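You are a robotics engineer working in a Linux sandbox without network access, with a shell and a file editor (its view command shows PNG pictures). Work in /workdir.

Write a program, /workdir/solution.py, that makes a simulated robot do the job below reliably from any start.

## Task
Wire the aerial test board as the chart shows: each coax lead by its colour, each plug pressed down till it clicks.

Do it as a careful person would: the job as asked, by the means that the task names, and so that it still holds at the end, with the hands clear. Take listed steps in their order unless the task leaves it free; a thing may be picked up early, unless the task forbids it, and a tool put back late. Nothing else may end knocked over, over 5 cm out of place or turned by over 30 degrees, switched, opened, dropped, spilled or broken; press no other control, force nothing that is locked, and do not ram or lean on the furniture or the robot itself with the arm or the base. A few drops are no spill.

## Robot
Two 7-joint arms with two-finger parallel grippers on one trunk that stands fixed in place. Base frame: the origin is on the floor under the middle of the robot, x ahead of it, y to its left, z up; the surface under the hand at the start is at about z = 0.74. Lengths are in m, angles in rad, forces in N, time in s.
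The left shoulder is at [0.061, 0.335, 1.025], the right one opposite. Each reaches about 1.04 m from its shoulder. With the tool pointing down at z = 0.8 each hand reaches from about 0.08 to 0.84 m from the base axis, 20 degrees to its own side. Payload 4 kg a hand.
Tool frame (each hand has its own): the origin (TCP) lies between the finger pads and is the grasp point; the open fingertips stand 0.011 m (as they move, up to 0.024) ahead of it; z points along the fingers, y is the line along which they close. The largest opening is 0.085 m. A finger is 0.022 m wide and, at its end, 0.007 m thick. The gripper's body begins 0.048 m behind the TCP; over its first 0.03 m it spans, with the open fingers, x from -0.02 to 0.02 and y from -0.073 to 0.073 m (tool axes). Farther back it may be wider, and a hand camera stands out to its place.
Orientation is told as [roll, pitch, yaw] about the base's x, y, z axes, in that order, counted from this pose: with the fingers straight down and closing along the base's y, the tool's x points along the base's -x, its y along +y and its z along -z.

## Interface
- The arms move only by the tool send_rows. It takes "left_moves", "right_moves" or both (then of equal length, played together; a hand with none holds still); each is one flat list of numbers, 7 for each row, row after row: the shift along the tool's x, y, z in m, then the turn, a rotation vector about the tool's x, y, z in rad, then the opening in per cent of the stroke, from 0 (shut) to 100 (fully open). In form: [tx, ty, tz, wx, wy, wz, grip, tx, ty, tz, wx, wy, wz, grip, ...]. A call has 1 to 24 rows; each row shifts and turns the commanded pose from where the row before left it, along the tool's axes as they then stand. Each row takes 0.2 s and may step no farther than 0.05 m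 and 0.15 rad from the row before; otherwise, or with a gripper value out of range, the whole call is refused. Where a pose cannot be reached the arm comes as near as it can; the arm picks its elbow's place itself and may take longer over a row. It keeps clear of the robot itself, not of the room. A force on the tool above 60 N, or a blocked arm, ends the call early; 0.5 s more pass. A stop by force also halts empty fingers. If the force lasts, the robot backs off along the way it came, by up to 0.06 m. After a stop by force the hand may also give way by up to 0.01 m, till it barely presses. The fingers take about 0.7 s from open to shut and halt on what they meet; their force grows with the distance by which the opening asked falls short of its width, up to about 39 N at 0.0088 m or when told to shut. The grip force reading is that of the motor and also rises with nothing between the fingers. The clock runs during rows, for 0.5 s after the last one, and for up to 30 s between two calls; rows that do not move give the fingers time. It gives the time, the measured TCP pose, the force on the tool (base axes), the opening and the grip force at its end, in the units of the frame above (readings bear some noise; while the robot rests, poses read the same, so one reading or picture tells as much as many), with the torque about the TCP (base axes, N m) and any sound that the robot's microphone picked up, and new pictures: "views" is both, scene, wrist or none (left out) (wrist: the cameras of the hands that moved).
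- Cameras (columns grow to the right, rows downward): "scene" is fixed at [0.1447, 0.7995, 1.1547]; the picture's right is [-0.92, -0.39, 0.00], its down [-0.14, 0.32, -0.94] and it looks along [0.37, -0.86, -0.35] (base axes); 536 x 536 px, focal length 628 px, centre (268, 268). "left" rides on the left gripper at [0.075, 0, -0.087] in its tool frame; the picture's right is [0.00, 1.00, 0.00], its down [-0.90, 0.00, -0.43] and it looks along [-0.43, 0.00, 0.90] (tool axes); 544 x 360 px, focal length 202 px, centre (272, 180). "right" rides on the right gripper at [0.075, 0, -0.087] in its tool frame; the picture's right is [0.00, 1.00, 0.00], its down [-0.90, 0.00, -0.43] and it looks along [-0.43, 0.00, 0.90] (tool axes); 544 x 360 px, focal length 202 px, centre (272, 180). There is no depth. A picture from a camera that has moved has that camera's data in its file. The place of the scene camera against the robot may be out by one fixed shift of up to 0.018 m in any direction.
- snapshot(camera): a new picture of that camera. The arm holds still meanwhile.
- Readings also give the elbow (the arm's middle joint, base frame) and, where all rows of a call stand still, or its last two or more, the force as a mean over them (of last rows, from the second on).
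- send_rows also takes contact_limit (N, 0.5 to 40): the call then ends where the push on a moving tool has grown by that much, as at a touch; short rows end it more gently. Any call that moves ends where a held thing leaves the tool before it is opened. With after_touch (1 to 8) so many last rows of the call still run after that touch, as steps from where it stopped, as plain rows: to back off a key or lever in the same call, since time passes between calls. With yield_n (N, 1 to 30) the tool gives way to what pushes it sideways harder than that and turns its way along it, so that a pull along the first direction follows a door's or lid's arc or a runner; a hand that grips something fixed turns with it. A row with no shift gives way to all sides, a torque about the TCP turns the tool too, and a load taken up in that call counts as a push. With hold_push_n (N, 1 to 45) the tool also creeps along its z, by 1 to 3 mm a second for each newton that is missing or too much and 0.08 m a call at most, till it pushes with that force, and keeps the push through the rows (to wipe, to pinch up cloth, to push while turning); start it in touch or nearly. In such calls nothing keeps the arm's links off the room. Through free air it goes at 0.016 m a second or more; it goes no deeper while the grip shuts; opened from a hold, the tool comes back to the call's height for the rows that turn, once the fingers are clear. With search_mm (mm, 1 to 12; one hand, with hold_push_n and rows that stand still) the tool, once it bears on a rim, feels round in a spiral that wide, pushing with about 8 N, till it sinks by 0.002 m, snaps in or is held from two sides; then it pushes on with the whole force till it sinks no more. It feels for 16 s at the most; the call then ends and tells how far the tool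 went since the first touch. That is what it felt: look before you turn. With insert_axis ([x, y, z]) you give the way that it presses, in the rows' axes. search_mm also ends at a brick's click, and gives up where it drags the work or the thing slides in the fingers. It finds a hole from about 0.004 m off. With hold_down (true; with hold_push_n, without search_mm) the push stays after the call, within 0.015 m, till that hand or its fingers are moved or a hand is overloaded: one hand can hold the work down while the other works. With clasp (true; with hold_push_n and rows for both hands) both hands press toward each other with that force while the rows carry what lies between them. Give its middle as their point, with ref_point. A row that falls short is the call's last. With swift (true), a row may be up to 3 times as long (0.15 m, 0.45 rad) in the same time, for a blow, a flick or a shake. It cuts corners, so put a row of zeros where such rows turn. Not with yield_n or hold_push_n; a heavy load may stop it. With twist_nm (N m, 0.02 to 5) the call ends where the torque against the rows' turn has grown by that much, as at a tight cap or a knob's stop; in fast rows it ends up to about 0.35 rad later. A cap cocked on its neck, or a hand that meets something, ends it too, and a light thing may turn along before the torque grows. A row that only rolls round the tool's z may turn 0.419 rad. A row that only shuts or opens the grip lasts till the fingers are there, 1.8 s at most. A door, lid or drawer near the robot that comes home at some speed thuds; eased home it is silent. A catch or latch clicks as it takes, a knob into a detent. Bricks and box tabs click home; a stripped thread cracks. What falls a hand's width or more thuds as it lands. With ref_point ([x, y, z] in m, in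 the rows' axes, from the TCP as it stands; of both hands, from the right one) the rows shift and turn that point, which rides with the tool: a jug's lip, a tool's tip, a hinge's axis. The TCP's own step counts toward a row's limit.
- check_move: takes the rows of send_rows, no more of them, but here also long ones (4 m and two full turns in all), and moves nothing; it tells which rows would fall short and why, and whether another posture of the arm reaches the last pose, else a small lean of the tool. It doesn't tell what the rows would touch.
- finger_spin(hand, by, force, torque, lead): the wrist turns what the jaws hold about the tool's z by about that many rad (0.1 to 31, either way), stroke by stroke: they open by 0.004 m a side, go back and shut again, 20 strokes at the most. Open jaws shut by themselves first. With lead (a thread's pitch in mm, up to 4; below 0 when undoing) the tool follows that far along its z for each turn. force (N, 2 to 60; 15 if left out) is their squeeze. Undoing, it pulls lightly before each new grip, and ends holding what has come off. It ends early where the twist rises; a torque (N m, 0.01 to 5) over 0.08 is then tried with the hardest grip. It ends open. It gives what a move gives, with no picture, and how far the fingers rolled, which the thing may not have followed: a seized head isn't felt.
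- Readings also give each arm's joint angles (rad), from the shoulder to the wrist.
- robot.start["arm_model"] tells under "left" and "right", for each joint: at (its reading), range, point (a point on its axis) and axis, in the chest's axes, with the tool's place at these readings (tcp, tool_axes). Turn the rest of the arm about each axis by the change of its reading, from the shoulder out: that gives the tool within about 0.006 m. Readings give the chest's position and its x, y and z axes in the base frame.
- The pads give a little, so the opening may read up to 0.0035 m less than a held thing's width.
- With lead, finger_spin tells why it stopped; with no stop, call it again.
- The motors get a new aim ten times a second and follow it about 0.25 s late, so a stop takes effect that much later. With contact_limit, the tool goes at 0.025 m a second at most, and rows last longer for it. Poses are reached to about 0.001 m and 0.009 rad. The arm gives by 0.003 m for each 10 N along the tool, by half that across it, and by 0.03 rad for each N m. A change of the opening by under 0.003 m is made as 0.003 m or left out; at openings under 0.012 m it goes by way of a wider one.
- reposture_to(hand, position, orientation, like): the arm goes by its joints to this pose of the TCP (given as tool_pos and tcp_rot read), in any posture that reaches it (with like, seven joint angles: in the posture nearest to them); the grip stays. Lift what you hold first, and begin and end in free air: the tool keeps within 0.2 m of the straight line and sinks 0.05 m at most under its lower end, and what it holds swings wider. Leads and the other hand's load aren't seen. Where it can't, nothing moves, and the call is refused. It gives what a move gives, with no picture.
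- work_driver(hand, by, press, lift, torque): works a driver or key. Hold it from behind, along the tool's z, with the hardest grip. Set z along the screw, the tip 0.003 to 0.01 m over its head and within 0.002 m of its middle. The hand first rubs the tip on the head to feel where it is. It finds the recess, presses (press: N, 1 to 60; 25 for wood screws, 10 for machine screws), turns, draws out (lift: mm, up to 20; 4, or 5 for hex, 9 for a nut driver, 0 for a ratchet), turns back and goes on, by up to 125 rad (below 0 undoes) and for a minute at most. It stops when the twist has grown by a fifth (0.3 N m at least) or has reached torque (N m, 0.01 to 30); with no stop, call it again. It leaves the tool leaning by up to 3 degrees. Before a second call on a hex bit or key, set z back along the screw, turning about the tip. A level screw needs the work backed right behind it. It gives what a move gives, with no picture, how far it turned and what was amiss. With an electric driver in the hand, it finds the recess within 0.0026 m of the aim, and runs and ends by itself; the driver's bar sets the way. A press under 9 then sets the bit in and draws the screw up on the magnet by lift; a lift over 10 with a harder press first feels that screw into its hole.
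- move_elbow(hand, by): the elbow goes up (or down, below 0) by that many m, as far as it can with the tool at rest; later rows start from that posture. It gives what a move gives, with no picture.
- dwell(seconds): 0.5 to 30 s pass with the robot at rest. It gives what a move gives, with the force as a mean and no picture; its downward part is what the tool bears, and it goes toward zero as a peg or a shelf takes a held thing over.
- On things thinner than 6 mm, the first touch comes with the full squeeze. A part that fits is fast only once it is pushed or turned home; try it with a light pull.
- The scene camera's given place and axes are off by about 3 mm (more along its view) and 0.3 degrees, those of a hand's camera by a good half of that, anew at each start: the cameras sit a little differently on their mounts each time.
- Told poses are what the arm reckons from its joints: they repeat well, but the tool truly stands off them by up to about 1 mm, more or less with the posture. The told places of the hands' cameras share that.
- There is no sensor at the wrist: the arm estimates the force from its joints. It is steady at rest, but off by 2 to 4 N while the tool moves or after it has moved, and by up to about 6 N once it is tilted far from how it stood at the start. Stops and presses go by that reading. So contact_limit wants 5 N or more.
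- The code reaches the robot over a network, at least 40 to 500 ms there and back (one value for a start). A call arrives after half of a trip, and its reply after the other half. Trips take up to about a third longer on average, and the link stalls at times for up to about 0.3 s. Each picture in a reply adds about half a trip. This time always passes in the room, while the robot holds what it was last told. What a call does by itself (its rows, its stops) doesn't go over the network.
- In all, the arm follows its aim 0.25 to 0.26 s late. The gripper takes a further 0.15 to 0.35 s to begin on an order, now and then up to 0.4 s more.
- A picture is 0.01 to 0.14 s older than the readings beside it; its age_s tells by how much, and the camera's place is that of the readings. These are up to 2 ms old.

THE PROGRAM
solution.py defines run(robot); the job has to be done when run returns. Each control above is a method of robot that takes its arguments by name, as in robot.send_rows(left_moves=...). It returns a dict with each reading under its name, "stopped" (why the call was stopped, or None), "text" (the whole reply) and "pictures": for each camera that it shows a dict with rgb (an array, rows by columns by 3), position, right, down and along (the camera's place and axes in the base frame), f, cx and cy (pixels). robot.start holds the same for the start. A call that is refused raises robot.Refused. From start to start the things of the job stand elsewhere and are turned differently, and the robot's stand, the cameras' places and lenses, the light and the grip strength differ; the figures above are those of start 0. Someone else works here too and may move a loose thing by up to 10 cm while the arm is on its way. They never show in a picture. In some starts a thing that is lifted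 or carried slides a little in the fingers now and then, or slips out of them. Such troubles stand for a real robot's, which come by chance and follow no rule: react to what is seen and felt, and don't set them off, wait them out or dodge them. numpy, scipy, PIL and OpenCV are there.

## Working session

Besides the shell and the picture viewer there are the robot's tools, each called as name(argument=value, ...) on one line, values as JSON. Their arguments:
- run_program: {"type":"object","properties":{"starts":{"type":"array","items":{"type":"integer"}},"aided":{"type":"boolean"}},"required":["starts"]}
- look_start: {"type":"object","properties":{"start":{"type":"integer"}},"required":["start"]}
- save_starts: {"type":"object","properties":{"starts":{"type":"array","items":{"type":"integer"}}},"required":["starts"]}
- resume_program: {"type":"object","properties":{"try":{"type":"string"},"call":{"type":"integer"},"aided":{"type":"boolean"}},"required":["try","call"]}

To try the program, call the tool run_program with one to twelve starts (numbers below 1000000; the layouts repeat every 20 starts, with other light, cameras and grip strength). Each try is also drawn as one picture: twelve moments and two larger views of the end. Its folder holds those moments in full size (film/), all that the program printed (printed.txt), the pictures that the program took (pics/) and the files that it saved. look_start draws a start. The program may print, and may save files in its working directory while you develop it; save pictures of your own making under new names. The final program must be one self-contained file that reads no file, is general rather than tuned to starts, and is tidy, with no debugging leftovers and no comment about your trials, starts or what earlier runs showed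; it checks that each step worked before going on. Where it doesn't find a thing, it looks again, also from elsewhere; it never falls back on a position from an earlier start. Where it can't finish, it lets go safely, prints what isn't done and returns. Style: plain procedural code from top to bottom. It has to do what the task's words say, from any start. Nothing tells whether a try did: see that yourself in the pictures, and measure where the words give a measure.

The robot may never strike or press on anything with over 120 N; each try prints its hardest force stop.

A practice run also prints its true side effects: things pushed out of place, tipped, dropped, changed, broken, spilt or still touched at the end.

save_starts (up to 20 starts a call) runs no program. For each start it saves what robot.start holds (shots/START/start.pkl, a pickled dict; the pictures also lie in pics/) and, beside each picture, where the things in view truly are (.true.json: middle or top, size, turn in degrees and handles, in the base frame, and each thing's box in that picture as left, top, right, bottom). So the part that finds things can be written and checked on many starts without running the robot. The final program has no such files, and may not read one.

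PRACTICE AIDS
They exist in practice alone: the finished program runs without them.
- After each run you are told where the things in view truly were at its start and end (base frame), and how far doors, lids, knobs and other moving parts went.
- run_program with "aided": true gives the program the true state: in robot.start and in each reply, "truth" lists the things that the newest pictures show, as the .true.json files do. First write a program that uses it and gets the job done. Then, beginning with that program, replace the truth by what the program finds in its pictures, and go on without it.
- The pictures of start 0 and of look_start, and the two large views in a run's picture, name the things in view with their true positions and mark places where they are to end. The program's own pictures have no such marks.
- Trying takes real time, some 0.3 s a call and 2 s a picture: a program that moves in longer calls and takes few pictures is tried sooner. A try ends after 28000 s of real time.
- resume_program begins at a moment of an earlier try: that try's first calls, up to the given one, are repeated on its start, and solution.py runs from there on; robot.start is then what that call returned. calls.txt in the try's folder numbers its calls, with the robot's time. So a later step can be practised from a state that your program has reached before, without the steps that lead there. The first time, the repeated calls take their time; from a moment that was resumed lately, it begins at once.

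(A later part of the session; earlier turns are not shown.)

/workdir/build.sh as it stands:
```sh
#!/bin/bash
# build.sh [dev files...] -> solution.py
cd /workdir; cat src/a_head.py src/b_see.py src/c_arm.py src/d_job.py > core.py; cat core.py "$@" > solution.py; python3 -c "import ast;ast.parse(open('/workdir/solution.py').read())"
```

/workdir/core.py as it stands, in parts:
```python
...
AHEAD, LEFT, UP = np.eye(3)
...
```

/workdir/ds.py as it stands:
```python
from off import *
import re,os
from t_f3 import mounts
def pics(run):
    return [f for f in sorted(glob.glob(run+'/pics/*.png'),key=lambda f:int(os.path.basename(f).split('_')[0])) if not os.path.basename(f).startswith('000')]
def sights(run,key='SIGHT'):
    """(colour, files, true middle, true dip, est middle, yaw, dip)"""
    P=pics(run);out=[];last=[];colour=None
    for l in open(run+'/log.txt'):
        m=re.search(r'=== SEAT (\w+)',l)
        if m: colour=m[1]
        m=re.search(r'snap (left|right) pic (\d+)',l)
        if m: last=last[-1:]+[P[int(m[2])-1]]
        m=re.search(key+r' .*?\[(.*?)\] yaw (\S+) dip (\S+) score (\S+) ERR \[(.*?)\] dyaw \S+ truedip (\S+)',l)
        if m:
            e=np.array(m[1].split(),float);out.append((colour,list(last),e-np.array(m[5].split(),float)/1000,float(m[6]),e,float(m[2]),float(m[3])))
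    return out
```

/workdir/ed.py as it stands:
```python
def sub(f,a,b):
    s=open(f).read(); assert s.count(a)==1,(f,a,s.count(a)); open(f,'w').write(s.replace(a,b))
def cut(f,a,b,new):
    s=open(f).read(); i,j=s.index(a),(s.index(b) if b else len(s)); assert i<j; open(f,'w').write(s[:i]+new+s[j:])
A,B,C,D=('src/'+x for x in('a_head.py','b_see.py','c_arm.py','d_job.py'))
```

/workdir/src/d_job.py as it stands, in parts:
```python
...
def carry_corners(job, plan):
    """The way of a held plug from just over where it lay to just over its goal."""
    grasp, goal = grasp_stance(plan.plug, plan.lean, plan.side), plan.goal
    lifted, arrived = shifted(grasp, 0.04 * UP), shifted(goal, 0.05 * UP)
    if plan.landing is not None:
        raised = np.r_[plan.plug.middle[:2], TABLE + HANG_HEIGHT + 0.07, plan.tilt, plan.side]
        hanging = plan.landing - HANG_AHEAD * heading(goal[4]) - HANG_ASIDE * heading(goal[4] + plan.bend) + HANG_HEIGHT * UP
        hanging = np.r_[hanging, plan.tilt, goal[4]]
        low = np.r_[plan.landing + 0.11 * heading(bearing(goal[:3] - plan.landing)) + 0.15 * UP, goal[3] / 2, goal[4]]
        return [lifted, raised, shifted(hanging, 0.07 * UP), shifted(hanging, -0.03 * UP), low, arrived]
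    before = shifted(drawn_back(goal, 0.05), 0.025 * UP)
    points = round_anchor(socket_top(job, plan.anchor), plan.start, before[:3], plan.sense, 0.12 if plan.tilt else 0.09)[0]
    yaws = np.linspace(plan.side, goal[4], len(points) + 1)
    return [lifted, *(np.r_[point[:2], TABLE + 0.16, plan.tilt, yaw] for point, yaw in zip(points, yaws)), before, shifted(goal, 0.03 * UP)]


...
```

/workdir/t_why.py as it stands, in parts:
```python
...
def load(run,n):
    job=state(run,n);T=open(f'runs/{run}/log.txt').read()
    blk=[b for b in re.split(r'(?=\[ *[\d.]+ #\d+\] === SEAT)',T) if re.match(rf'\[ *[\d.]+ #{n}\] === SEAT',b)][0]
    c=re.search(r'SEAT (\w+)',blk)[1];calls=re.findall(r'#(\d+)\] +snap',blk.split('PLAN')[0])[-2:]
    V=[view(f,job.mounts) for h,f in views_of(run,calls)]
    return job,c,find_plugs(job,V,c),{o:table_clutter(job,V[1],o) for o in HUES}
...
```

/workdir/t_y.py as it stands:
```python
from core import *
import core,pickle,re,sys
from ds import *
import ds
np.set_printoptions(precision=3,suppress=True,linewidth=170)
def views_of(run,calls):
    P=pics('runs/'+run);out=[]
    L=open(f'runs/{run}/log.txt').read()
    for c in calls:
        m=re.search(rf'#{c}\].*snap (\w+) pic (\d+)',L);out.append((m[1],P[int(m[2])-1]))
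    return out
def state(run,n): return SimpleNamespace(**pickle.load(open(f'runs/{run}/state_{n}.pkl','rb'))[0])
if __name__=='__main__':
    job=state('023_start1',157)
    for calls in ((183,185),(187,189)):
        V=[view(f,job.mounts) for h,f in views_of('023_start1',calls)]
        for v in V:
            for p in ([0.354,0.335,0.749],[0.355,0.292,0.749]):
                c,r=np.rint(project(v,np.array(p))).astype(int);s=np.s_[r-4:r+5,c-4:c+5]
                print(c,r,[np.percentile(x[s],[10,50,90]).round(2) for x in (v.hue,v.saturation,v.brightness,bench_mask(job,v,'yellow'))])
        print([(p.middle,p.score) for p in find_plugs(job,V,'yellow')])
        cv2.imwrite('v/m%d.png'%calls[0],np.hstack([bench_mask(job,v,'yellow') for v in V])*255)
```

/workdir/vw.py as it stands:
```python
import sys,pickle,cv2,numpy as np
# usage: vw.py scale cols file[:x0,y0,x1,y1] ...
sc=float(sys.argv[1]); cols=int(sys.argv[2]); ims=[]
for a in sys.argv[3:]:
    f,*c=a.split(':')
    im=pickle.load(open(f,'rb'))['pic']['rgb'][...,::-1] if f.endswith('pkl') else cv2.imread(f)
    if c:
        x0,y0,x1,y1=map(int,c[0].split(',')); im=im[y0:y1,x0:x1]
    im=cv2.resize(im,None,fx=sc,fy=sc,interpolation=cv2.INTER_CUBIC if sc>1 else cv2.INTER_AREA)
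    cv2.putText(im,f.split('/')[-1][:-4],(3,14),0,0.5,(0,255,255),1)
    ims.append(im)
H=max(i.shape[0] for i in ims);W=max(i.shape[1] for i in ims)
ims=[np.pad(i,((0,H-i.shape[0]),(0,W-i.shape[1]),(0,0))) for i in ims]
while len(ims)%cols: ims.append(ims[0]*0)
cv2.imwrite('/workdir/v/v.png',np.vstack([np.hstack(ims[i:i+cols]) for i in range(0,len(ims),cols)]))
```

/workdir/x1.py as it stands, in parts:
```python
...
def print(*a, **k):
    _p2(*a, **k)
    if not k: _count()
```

```bash
cd /workdir && python3 pp.py 026_start13 026_start16 026_start6; cat ctx.py; grep -ho "Q \[.*\]" runs/02[3-7]*/log.txt | tr -d 'Q[]' | awk '{print $4}' | sort -n | tail -5; cat t_why.py t_no.py
```

```text
## 026_start13
#23 pur R splOUT2 c1.6 38/-35>-45 land-108 nat-27 OK-1
#53 pur [r0.13 b+18 t-40 d17] R metB c2.5 45/32>135+ !plug no longer lies where it was
#68 pur - - - - AGAIN R splOUT2 c3.5 45/-75>-45 land-72 nat-33 pop#102 F R OK23
#124 pur - [r0.16 b-38 t-77 d-0] R metB c2.6 38/31>135+ OK-1
#163 blu R splOUT1 c5.5 38/24>-45 land-108 nat-27 OK-1
#200 blu [r0.15 b+7 t-37 d35] R metA c3.4 45/35>-60- OK-1
#233 yel L srcOUT c1.6 45/-8>15 land78 nat+27 F OK-2
#266 yel [r0.11 b-21 t+53 d32] L earIN c8.0 38/-49>15+ F OK-2
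#303 red L ampOUT c7.4 45/-32>15 land84 nat+21 !plug no longer lies where it was
#313 red [r0.22 b+20 t+55 d-0] L ampOUT c9.5 45/-41>15 land84 nat+21 !plug was not gripped cleanly
#329 red [r0.24 b+16 t+70 d-0] L None c5.2 8/-40>-0 !plug was not gripped cleanly
#345 red L ampOUT c10.0 45/-40>15 land90 nat+15 !plug was not gripped cleanly
## 026_start16
#22 pur R splOUT2 c5.0 38/9>-60 land-114 nat-36 OK-2
#53 pur [r0.17 b+9 t-30 d35] R metB c12.0 45/36>-60- F OK-3
#87 blu R splOUT1 c5.3 45/-4>-45 land-108 nat-27 OK-3
#119 blu [r0.14 b+7 t-44 d29] R metA c3.2 45/28>-60- OK-2
#151 yel L srcOUT c1.6 38/-8>30 land102 nat+18 OK-2
#185 yel [r0.10 b-21 t+58 d34] L earIN c7.8 38/-20>45+ F OK-4
#218 red L ampOUT c11.3 45/19>75 land102 nat+63 OK-1 pop#253 CHECKED 6 {}
#266 red [r0.19 b+1 t+45 d15] R splIN c8.0 45/-33>-15+ OK-2
#300 gre L ampIN c11.7 38/3>-135 land126 nat+9 OK-0
#336 gre [r0.11 b+24 t-36 d16] R earOUT c3.3 45/-90>0+ OK-2 CHECKED 9 {}
#388 yel - - - - AGAIN L srcOUT c13.7 45/-60>-90 land60 nat+30 pop#419 OK-2
#437 yel - [r0.10 b+68 t+1 d10] R earIN c12.5 31/-120>-15+ R OK28 CHECKED 10 {} !done: all leads are wired as the
## 026_start6
#21 pur R splOUT2 c1.7 38/-14>-45 land-108 nat-27 OK-0
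#52 pur [r0.13 b+14 t-44 d19] R metB c2.5 45/28>135+ OK-1
#85 blu R splOUT1 c6.0 38/-4>-45 land-108 nat-27 OK-0
#120 blu [r0.14 b+8 t-42 d44] L metA c4.0 45/30>-75- F OK-2
#157 yel L srcOUT c2.1 45/20>30 land96 nat+24 F R UNCL
#195 yel REPRESS source OUT
#206 yel [r0.12 b+3 t+50 d29] L earIN c7.7 45/-34>45+ OK-1
#241 red L ampOUT c14.6 45/-11>75 land102 nat+63 F OK-0
#280 red [r0.20 b-2 t+33 d15] R splIN c8.0 45/-45>-15+ OK2
#314 gre L ampIN c13.0 45/-37>-135 land126 nat+9 OK-0
#349 gre [r0.11 b+35 t-33 d14] R earOUT c3.5 45/-87>-0+ F OK-3 CHECKED 10 {} !done: all leads are wired as the
import sys,re
# ctx.py run pattern nth before after
f=f'runs/{sys.argv[1]}/log.txt'; L=open(f).read().split('\n')
idx=[i for i,l in enumerate(L) if re.search(sys.argv[2],l)]
i=idx[int(sys.argv[3])]
for l in L[max(0,i-int(sys.argv[4])):i+1+int(sys.argv[5])]:
    l=re.sub(r'array|\s+(?=\s)|Q \[.*','',l); l=re.sub(r'^\[ ?[\d.]+ (#\d+)\]',r'\1',l)
    if 'snap' in l and 'heard' not in l and '-p' not in sys.argv: continue
    print(l[:200])
2.42
2.42
2.42
2.43
2.43
from t_y import *
import core
def load(run,n):
    job=state(run,n);T=open(f'runs/{run}/log.txt').read()
    blk=[b for b in re.split(r'(?=\[ *[\d.]+ #\d+\] === SEAT)',T) if re.match(rf'\[ *[\d.]+ #{n}\] === SEAT',b)][0]
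    c=re.search(r'SEAT (\w+)',blk)[1];calls=re.findall(r'#(\d+)\] +snap',blk.split('PLAN')[0])[-2:]
    V=[view(f,job.mounts) for h,f in views_of(run,calls)]
    return job,c,find_plugs(job,V,c),{o:table_clutter(job,V[1],o) for o in HUES}
def feasible(job,plan):
    for tilt in (0,-.4):
        plan.tilt=tilt
        if plan_postures(job,plan) is not None: return 'ok' if not tilt else 'tilt'
    return 'NO'
if __name__=='__main__':
    job,c,plugs,CL=load(sys.argv[1],sys.argv[2]);print(c,job.board,[fmt(p) for p in plugs])
    goals=socket_goals(job,c,CL,lambda:0);P=all_plans(job,c,plugs,goals,CL,lambda:0);seen=set()
    for p in P:
        k=(p.hand[0],p.socket,round(np.degrees(p.goal[4])),round(np.degrees(p.bend)),p.sense)
        if k in seen: continue
        f=feasible(job,p)
        if f!='NO': seen.add(k)
        elif (k,0) in seen: continue
        seen.add((k,0))
        b=carried(np.vstack([HAND_BALLS,finger_balls(.03)]),*pose_of(p.goal))
        print(k,'lean %.0f cost %.1f seat %.1f pressed %.0fmm'%(np.degrees(p.lean),p.cost,stance_cost(job,p.hand,p.goal,.03),-1000*cord_clearance(job,b)),'land',p.landing is not None and round(np.degrees(bearing(p.landing-socket_top(job,p.socket)))),f)
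        if len(seen)>int(sys.argv[3]): break
from t_why import *
job,c,plugs,CL=load(sys.argv[1],sys.argv[2])
P=all_plans(job,c,plugs,socket_goals(job,c,CL,lambda:0),CL,lambda:0);p=P[int(sys.argv[3])]
for p.tilt in (0,-.4):
    corners=carry_corners(job,p);print(p.hand,np.degrees([p.lean,p.goal[4]]),'clear',[round(float(clearance(job,p.hand,carried(HAND_BALLS,*pose_of(s)))),3) for s in corners])
    S=route([high_over(p)] + [grasp_stance(p.plug, p.lean, p.side, a) for a in (HOVER, 0)]+corners+[shifted(p.goal,-.01*UP)],.04);alive=None
    for s in S:
        Q=free_postures(job,p.hand,s)[0];A=arm_postures(job.arms[p.hand],pose_of(s));arm=job.arms[p.hand]
        sl=np.minimum(A-arm.limits[:,0],arm.limits[:,1]-A)
        alive=Q if alive is None else Q[cdist(Q,alive,'chebyshev').min(1,initial=9)<.6] if len(alive) and len(Q) else Q[:0]
        if len(alive)<6: print(s[:3],np.degrees(s[3:]).round(),len(Q),len(alive),'inlimits',(sl.min(1)>.1).sum(),'q4 %.2f'%A[0,3],alive[:1] if len(alive) else '')
        if not len(alive): print(Q[::max(1,len(Q)//4)]);break
```

```bash
cd /workdir && grep -n "#3[0-3][0-9]\]" runs/026_start13/log.txt | cut -c1-230 | sed -n 1,70p
```

```text
398:[ 650.5 #300]    send l [0.4029, 0.005, 0.7985] [ -0. -53.  13.] F [-2.4, -0.8, 0.9] gap 0.0237 G 0.1   Q [ 0.82  1.07 -0.73  2.02 -1.48 -1.53 -2.89]
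399:[ 652.1 #301]    send l [0.3673, -0.0028, 0.8261] [ -0. -53.  13.] F [-0.3, -0.7, -1.0] gap 0.0237 G 0.0   Q [ 0.88  1.02 -0.78  2.03 -1.58 -1.58 -2.9 ]
400:[ 653.7 #302]    send l [0.3364, -0.0093, 0.9093] [ -0. -53.  13.] F [-0.4, -0.2, -0.6] gap 0.0237 G 0.1   Q [ 0.89  0.84 -0.9   2.   -1.76 -1.64 -2.76]
401:[ 656.1 #303]    send l [0.3367, -0.0093, 0.9088] [ -0. -53.  13.] F [-0.5, -0.3, -0.5] gap 0.0851 G 0.0   Q [ 0.89  0.84 -0.9   2.   -1.76 -1.64 -2.76]
402:[ 656.1 #303] === SEAT red real 417
403:[ 660.1 #304]    repo l [0.4393, 0.014, 1.0939] [  7. -49. -20.] F [-1.6, 0.0, -1.4] gap 0.0851 G 0.1   Q [-0.04  0.56 -1.62  1.95 -1.68 -1.41 -1.71]
404:[ 663.4 #305]    repo l [0.4318, 0.3464, 0.9132] [ 0.  0. -0.] F [0.5, 0.8, -0.4] gap 0.0851 G 0.0   Q [-0.91  0.88 -1.53  1.92 -2.22 -1.32 -0.91]
405:[ 663.4 #306]    snap left pic 61 []
406:[ 665.9 #307]    repo l [0.4318, 0.206, 0.9135] [ 0.  0. -0.] F [0.5, 0.6, -0.6] gap 0.0851 G 0.1   Q [-0.5   0.83 -1.42  1.86 -2.27 -1.26 -1.19]
407:[ 665.9 #308]    snap left pic 62 []
408:[ 665.9 #308] FOUND red [0.3693 0.2877 0.7743] yaw 148 dip 42 score 0.67 ERR [ 1.3  5.7 26.3] dyaw 8 truedip 0
409:[ 665.9 #308] PLAN left amplifier OUT tilt 0 cost 7.4 lean 45 gyaw -32 yaw 15 gap 0.032 land [0.4453 0.3112] plug [0.3693 0.2877 0.7743] sense 0 bend 90 top [0.4197 0.0675]
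410:[ 673.0 #309]    repo l [0.3433, 0.3038, 0.8721] [ -0.   2. -32.] F [1.4, -1.4, 0.6] gap 0.0851 G 0.2   Q [-0.83  0.94 -1.62  2.21 -2.15 -1.27 -0.73]
411:[ 674.2 #310]    send l [0.3639, 0.3383, 0.8724] [ -0.   3. -32.] F [0.9, -1.2, 0.7] gap 0.0851 G 0.1   Q [-0.92  0.99 -1.62  2.15 -2.12 -1.33 -0.61]
412:[ 674.2 #311]    snap left pic 63 []
413:[ 676.4 #312]    send l [0.322, 0.2704, 0.8719] [  0.   3. -32.] F [0.7, 0.7, -0.8] gap 0.0851 G 0.1   Q [-0.72  0.91 -1.62  2.25 -2.18 -1.23 -0.87]
414:[ 676.4 #313]    snap left pic 64 []
415:[ 676.4 #313] PRINT red lead: the plug no longer lies where it was seen
416:[ 676.4 #313] === SEAT red real 430
417:[ 678.9 #314]    repo l [0.4096, 0.3582, 0.913] [-0. -0.  0.] F [-0.4, -0.7, -0.3] gap 0.0851 G 0.1   Q [-0.99  0.83 -1.53  1.99 -2.26 -1.26 -0.88]
418:[ 678.9 #315]    snap left pic 65 []
419:[ 681.4 #316]    repo l [0.4089, 0.2175, 0.9132] [ 0. -0.  0.] F [1.0, 0.6, 0.0] gap 0.0851 G 0.0   Q [-0.56  0.81 -1.47  1.94 -2.27 -1.24 -1.22]
420:[ 681.4 #317]    snap left pic 66 []
421:[ 681.4 #317] FOUND red [0.3672 0.2838 0.7475] yaw 139 dip -0 score 0.83 ERR [-0.8  1.8 -0.5] dyaw -1 truedip 0
422:[ 681.4 #317] PLAN left amplifier OUT tilt 0 cost 9.5 lean 45 gyaw -41 yaw 15 gap 0.023 land [0.4453 0.3112] plug [0.3672 0.2838 0.7475] sense 0 bend 90 top [0.4197 0.0675]
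423:[ 689.5 #318]    repo l [0.3769, 0.2745, 0.846] [  0.  45. -41.] F [2.6, 0.5, 0.2] gap 0.0851 G 0.1   Q [-0.15  1.16 -1.07  1.56 -2.37 -1.83 -0.44]
424:[ 690.7 #319]    send l [0.4038, 0.3046, 0.8455] [  0.  45. -41.] F [1.9, -0.1, -0.9] gap 0.0851 G 0.2   Q [-0.18  1.14 -0.99  1.5  -2.35 -1.83 -0.31]
425:[ 690.7 #320]    snap left pic 67 []
426:[ 692.9 #321]    send l [0.3508, 0.2443, 0.8458] [  1.  45. -41.] F [1.6, 1.6, -0.4] gap 0.0851 G 0.0   Q [-0.06  1.11 -1.    1.6  -2.46 -1.75 -0.48]
427:[ 692.9 #322]    snap left pic 68 []
428:[ 692.9 #322] SIGHT [0.3675 0.2838 0.7475] yaw 139 dip -0 score 0.85 ERR [-0.5  1.8 -0.5] dyaw -1 truedip 0
429:[ 695.0 #323]    send l [0.3782, 0.2746, 0.8357] [ -0.  45. -41.] F [1.9, -0.4, -0.9] gap 0.0227 G 0.1   Q [-0.13  1.14 -0.99  1.55 -2.4  -1.78 -0.39]
430:[ 696.3 #324]    send l [0.3783, 0.2745, 0.7859] [ -0.  45. -41.] F [1.7, 0.1, 0.4] gap 0.0227 G 0.1   Q [-0.11  1.23 -0.95  1.55 -2.34 -1.71 -0.41]
431:[ 697.8 #325]    send l [0.3776, 0.2748, 0.7785] [ -0.  45. -41.] F [0.8, 1.2, -1.2] gap 0.0227 G 0.1  stopped in row 1 (left hand): the force on the tool changed by as much as was asked; the commanded pose now lies on the row
432:[ 699.6 #326]    send l [0.3777, 0.2747, 0.7785] [ -0.  45. -41.] F [0.8, 1.2, -1.4] gap 0.0227 G 0.0   Q [-0.11  1.24 -0.94  1.56 -2.33 -1.7  -0.41]
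433:[ 701.2 #327]    send l [0.402, 0.2541, 0.8106] [ -0.  45. -41.] F [0.7, 0.3, -2.6] gap 0.0227 G 0.0   Q [-0.06  1.21 -0.95  1.44 -2.37 -1.79 -0.36]
434:[ 702.9 #328]    send l [0.4226, 0.2349, 0.8984] [ -0.  45. -41.] F [1.5, 0.9, -2.1] gap 0.0227 G 0.0   Q [ 0.    1.08 -0.93  1.29 -2.48 -1.95 -0.26]
435:[ 705.2 #329]    send l [0.4226, 0.235, 0.8982] [ -0.  45. -41.] F [1.5, 0.8, -2.0] gap 0.0851 G 0.0   Q [ 0.    1.08 -0.93  1.29 -2.48 -1.95 -0.26]
436:[ 705.2 #329] PRINT red lead: the plug was not gripped cleanly
437:[ 705.2 #329] === SEAT red real 447
438:[ 708.9 #330]    repo l [0.4178, 0.3449, 0.9128] [0. 0. 0.] F [0.7, -0.4, -0.2] gap 0.0851 G 0.0   Q [-0.85  0.57 -1.17  1.97 -2.52 -1.03 -0.61]
439:[ 708.9 #331]    snap left pic 69 []
440:[ 711.4 #332]    repo l [0.4174, 0.2041, 0.9129] [ 0. -0.  0.] F [1.6, 1.6, -0.4] gap 0.0851 G 0.1   Q [-0.42  0.58 -1.11  1.91 -2.53 -1.04 -0.96]
441:[ 711.4 #333]    snap left pic 70 []
442:[ 711.4 #333] FOUND red [0.3781 0.3014 0.7475] yaw 154 dip -0 score 0.86 ERR [0.1 0.4 0.5] dyaw 1 truedip 0
443:[ 711.4 #333] FOUND red [0.367  0.2829 0.7475] yaw 140 dip -0 score 0.86 ERR [ 0.   1.9 -0.5] dyaw -1 truedip 0
444:[ 711.4 #333] PLAN left None tilt 0 cost 5.2 lean 8 gyaw -40 yaw -0 gap 0.023 land [0.5997 0.3345] plug [0.367  0.2829 0.7475] sense 0 bend 90 top 
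445:[ 715.8 #334]    repo l [0.3646, 0.2847, 0.8458] [ -0.   8. -40.] F [1.6, -0.5, 0.8] gap 0.0851 G 0.0   Q [-0.62  0.9  -1.36  2.1  -2.19 -1.21 -0.55]
446:[ 716.9 #335]    send l [0.3905, 0.3156, 0.8463] [ -0.   8. -40.] F [0.4, -0.2, -0.5] gap 0.0851 G 0.0   Q [-0.7   0.92 -1.34  2.04 -2.17 -1.25 -0.42]
447:[ 716.9 #336]    snap left pic 71 []
448:[ 719.0 #337]    send l [0.3393, 0.2547, 0.8462] [  0.   8. -40.] F [1.2, 1.8, -0.3] gap 0.0851 G 0.0   Q [-0.53  0.87 -1.36  2.15 -2.21 -1.17 -0.66]
449:[ 719.0 #338]    snap left pic 72 []
450:[ 719.0 #338] SIGHT [0.3677 0.283  0.7475] yaw 140 dip -0 score 0.89 ERR [ 0.7  2.  -0.5] dyaw -1 truedip 0
451:[ 721.1 #339]    send l [0.366, 0.2856, 0.8362] [  0.   8. -40.] F [0.0, 0.0, 0.2] gap 0.0227 G 0.0   Q [-0.61  0.92 -1.33  2.11 -2.16 -1.2  -0.56]
```

```bash
cd /workdir && python3 pic.py 4 2 026_start13:320:200,90,350,220 026_start13:322:200,90,350,220; cat pic.py; grep -n "#34[0-9]\]\|#35[0-9]\]\|#36[0-9]\]" runs/026_start13/log.txt | cut -c1-200 | grep -v snap | sed 's/Q \[.*//' | sed -n 1,40p
```

```text
import sys,os,re
from ds import pics
# pic.py scale cols run:call[:crop] ... -> the last picture at or before a call
fs=[]
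for a in sys.argv[3:]:
    run,call,*crop=a.split(':');P=pics('runs/'+run);k=None
    for l in open(f'runs/{run}/log.txt'):
        m=re.search(r'#(\d+)\].*snap \w+ pic (\d+)',l)
        if m and int(m[1])<=int(call): k=int(m[2])
    fs.append(':'.join([P[k-1]]+crop))
os.system(f'python3 vw.py {sys.argv[1]} {sys.argv[2]} '+' '.join(fs))
452:[ 722.2 #340]    send l [0.3658, 0.285, 0.7858] [ -0.   8. -40.] F [-0.2, -0.2, 1.4] gap 0.0227 G 0.1   
453:[ 723.9 #341]    send l [0.3648, 0.2839, 0.7771] [  0.   8. -40.] F [-0.5, 0.1, 2.7] gap 0.0227 G 0.0  stopped in row 1 (left hand): the force on the tool changed by as much as was asked; the comm
454:[ 725.7 #342]    send l [0.3648, 0.2842, 0.7773] [  0.   8. -40.] F [-0.6, 0.4, 2.7] gap 0.0227 G 0.1   
455:[ 727.0 #343]    send l [0.3706, 0.2813, 0.8216] [  0.   8. -40.] F [0.3, 0.9, -2.3] gap 0.0227 G 0.1   
456:[ 728.8 #344]    send l [0.3753, 0.277, 0.921] [  0.   8. -40.] F [0.9, 1.3, -1.3] gap 0.0227 G 0.1   
457:[ 731.0 #345]    send l [0.3748, 0.2772, 0.921] [  0.   8. -40.] F [0.9, 1.4, -1.6] gap 0.0851 G 0.0   
458:[ 731.0 #345] PRINT red lead: the plug was not gripped cleanly
459:[ 731.0 #345] === SEAT red real 459
460:[ 733.0 #346]    repo l [0.4047, 0.3535, 0.9126] [-0.  0.  0.] F [-0.5, -1.0, 0.0] gap 0.0851 G 0.0   
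462:[ 735.5 #348]    repo l [0.4052, 0.2136, 0.9128] [ 0. -0.  0.] F [-0.1, 1.4, 0.0] gap 0.0851 G 0.1   
464:[ 735.5 #349] FOUND red [0.3788 0.2999 0.7475] yaw 154 dip -0 score 0.84 ERR [ 0.8 -0.1  0.5] dyaw 1 truedip 0
465:[ 735.5 #349] FOUND red [0.367  0.2834 0.7475] yaw 140 dip -0 score 0.84 ERR [-0.   2.4  0.5] dyaw -1 truedip 0
466:[ 735.5 #349] PLAN left amplifier OUT tilt 0 cost 10.0 lean 45 gyaw -40 yaw 15 gap 0.023 land [0.4197 0.3125] plug [0.367  0.2834 0.7475] sense 0 bend 90 top [0.4197 0.0675]
467:[ 743.3 #350]    repo l [0.3778, 0.2742, 0.8457] [ -0.  45. -40.] F [0.6, -0.1, 0.2] gap 0.0851 G 0.1   
468:[ 744.5 #351]    send l [0.4036, 0.3054, 0.8463] [ -0.  45. -40.] F [0.6, -0.2, -1.2] gap 0.0851 G 0.1   
470:[ 746.6 #353]    send l [0.3523, 0.2437, 0.8457] [  0.  45. -40.] F [2.0, 1.2, -0.5] gap 0.0851 G 0.1   
472:[ 746.6 #354] SIGHT [0.3672 0.2832 0.7475] yaw 140 dip -0 score 0.88 ERR [0.2 2.2 0.5] dyaw -1 truedip 0
473:[ 749.3 #355]    send l [0.3781, 0.2745, 0.8354] [ -0.  45. -40.] F [1.7, -0.6, 1.3] gap 0.0227 G 0.0   
474:[ 750.5 #356]    send l [0.3783, 0.2742, 0.7855] [ -0.  45. -40.] F [0.8, 1.0, 0.8] gap 0.0227 G 0.1   
475:[ 752.3 #357]    send l [0.3787, 0.2737, 0.7718] [ -0.  45. -40.] F [1.6, -0.5, 1.5] gap 0.0227 G 0.1  stopped in row 1 (left hand): the force on the tool changed by as much as was asked; the comm
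476:[ 754.1 #358]    send l [0.3786, 0.2735, 0.7718] [ -0.  45. -40.] F [1.5, -0.3, 0.9] gap 0.0227 G 0.1   
477:[ 755.7 #359]    send l [0.4025, 0.2536, 0.8041] [ -0.  45. -40.] F [0.7, 0.6, -0.6] gap 0.0227 G 0.0   
478:[ 757.3 #360]    send l [0.4238, 0.2355, 0.8922] [  0.  45. -40.] F [1.9, 1.3, -1.2] gap 0.0227 G 0.1   
479:[ 759.7 #361]    send l [0.4237, 0.2354, 0.8915] [  0.  45. -40.] F [1.8, 1.4, -1.4] gap 0.0851 G 0.1   
480:[ 759.7 #361] PRINT red lead: the plug was not gripped cleanly
481:[ 759.7 #361] GIVE UP
482:[ 759.7 #361] END real 475
```

View /workdir/v/v.png

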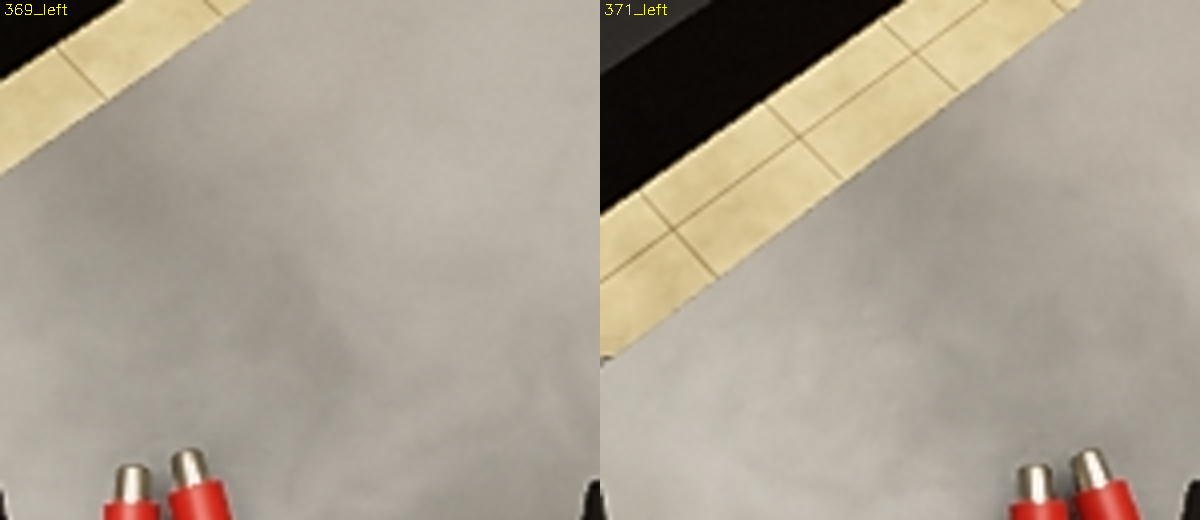

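```bash
cd /workdir && ls shots | tr '\n' ' '; python3 - <<'E'
import glob,json,numpy as np
for s in sorted(map(int,[x.split('/')[1] for x in glob.glob('shots/*')])):
    P={}
    for f in glob.glob(f'shots/{s}/pics/*.true.json'):
        T=json.load(open(f)); T=T if isinstance(T,list) else T.get('things',T)
        for t in T:
            if 'coax plug' in t['name']: P[(t['name'].split()[0],)+tuple(np.round(t['centre'],3))]=t
    K=list(P);out=[]
    for i,a in enumerate(K):
        for b in K[:i]:
            d=np.linalg.norm(np.subtract(a[1:],b[1:]))
            if d<0.04: out.append(f'{a[0][:3]}-{b[0][:3]} {d*1000:.0f}')
    print(s,len(K),out)
E
grep -n "FOUND red" runs/0*_start13/log.txt | cut -c1-160 | head
```

```text
0 1 10 101 102 103 104 105 106 107 108 109 11 110 111 112 113 114 115 116 117 118 119 12 120 13 14 15 16 17 18 19 2 3 4 5 6 7 8 9 0 10 []
1 10 []
2 10 []
3 9 []
4 10 ['blu-blu 27']
5 10 []
6 8 []
7 10 []
8 10 []
9 10 ['yel-yel 36', 'gre-gre 28']
10 10 []
11 10 []
12 10 []
13 10 []
14 10 []
15 10 []
16 10 []
17 10 []
18 10 []
19 10 []
101 10 []
102 10 []
103 10 []
104 10 ['blu-blu 27']
105 10 []
106 10 []
107 10 []
108 10 []
109 10 ['yel-yel 36', 'gre-gre 28']
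110 10 []
111 10 []
112 10 []
113 10 []
114 10 []
115 10 []
116 10 []
117 10 []
118 10 []
119 10 []
120 10 []
runs/026_start13/log.txt:408:[ 665.9 #308] FOUND red [0.3693 0.2877 0.7743] yaw 148 dip 42 score 0.67 ERR [ 1.3  5.7 26.3] dyaw 8 truedip 0
runs/026_start13/log.txt:421:[ 681.4 #317] FOUND red [0.3672 0.2838 0.7475] yaw 139 dip -0 score 0.83 ERR [-0.8  1.8 -0.5] dyaw -1 truedip 0
runs/026_start13/log.txt:442:[ 711.4 #333] FOUND red [0.3781 0.3014 0.7475] yaw 154 dip -0 score 0.86 ERR [0.1 0.4 0.5] dyaw 1 truedip 0
runs/026_start13/log.txt:443:[ 711.4 #333] FOUND red [0.367  0.2829 0.7475] yaw 140 dip -0 score 0.86 ERR [ 0.   1.9 -0.5] dyaw -1 truedip 0
runs/026_start13/log.txt:464:[ 735.5 #349] FOUND red [0.3788 0.2999 0.7475] yaw 154 dip -0 score 0.84 ERR [ 0.8 -0.1  0.5] dyaw 1 truedip 0
runs/026_start13/log.txt:465:[ 735.5 #349] FOUND red [0.367  0.2834 0.7475] yaw 140 dip -0 score 0.84 ERR [-0.   2.4  0.5] dyaw -1 truedip 0
```

```bash
cd /workdir && cp -r src src_027 && python3 - <<'E'
from ed import *
sub(D,"0.15 * UP, goal[3] / 2, goal[4]]","0.15 * UP, plan.tilt, goal[4]]")
E
./build.sh; python3 t_why.py 026_start16 218 10; python3 t_why.py 026_start6 241 10; python3 t_no.py 026_start16 218 0
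```

```text
red [0.37  0.015 0.001] ['[0.438 0.469 0.747] yaw -161 dip -0 score 0.90', '[0.423 0.51  0.747] yaw -161 dip -0 score 0.90']
('l', 'amplifier OUT', 30, 90, 0) lean 38 cost 5.8 seat 1.4 pressed -3mm land 102 ok
('l', 'amplifier OUT', 15, 90, 0) lean 45 cost 6.5 seat 1.1 pressed -13mm land 84 NO
('l', 'amplifier OUT', 75, 90, 0) lean 45 cost 11.3 seat 2.0 pressed 11mm land 102 NO
('l', 'amplifier OUT', 90, 90, 0) lean 45 cost 14.4 seat 2.5 pressed 27mm land 102 NO
('l', 'amplifier OUT', -120, 90, 0) lean 38 cost 17.0 seat 0.0 pressed -19mm land 102 ok
('l', 'amplifier OUT', -105, 90, 0) lean 38 cost 17.3 seat 0.0 pressed -37mm land 102 ok
('l', 'amplifier OUT', -135, 90, 0) lean 38 cost 17.4 seat 0.1 pressed -9mm land 102 ok
red [0.37  0.065 0.001] ['[0.259 0.401 0.747] yaw 169 dip -0 score 0.91', '[0.268 0.444 0.747] yaw 168 dip -0 score 0.90']
('l', 'amplifier OUT', 30, 90, 0) lean 45 cost 9.0 seat 1.6 pressed -2mm land 84 ok
('l', 'amplifier OUT', 75, 90, 0) lean 45 cost 14.6 seat 2.0 pressed 11mm land 102 ok
('l', 'amplifier OUT', 90, 90, 0) lean 45 cost 17.7 seat 2.5 pressed 27mm land 102 ok
('l', 'amplifier OUT', -135, -90, 0) lean 45 cost 19.2 seat 0.0 pressed -4mm land 126 ok
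('l', 'amplifier OUT', -120, 90, 0) lean 45 cost 19.6 seat 0.0 pressed -17mm land 84 ok
('l', 'amplifier OUT', -105, 90, 0) lean 38 cost 19.7 seat 0.0 pressed -37mm land 84 ok
left [38. 30.] clear [0.069, 0.127, 0.153, 0.109, 0.127, 0.054]
left [38. 30.] clear [0.069, 0.136, 0.136, 0.083, 0.112, 0.054]
[0.317 0.255 0.92 ] [-23.  30.] 0 0 inlimits 0 q4 2.44 
[]
```

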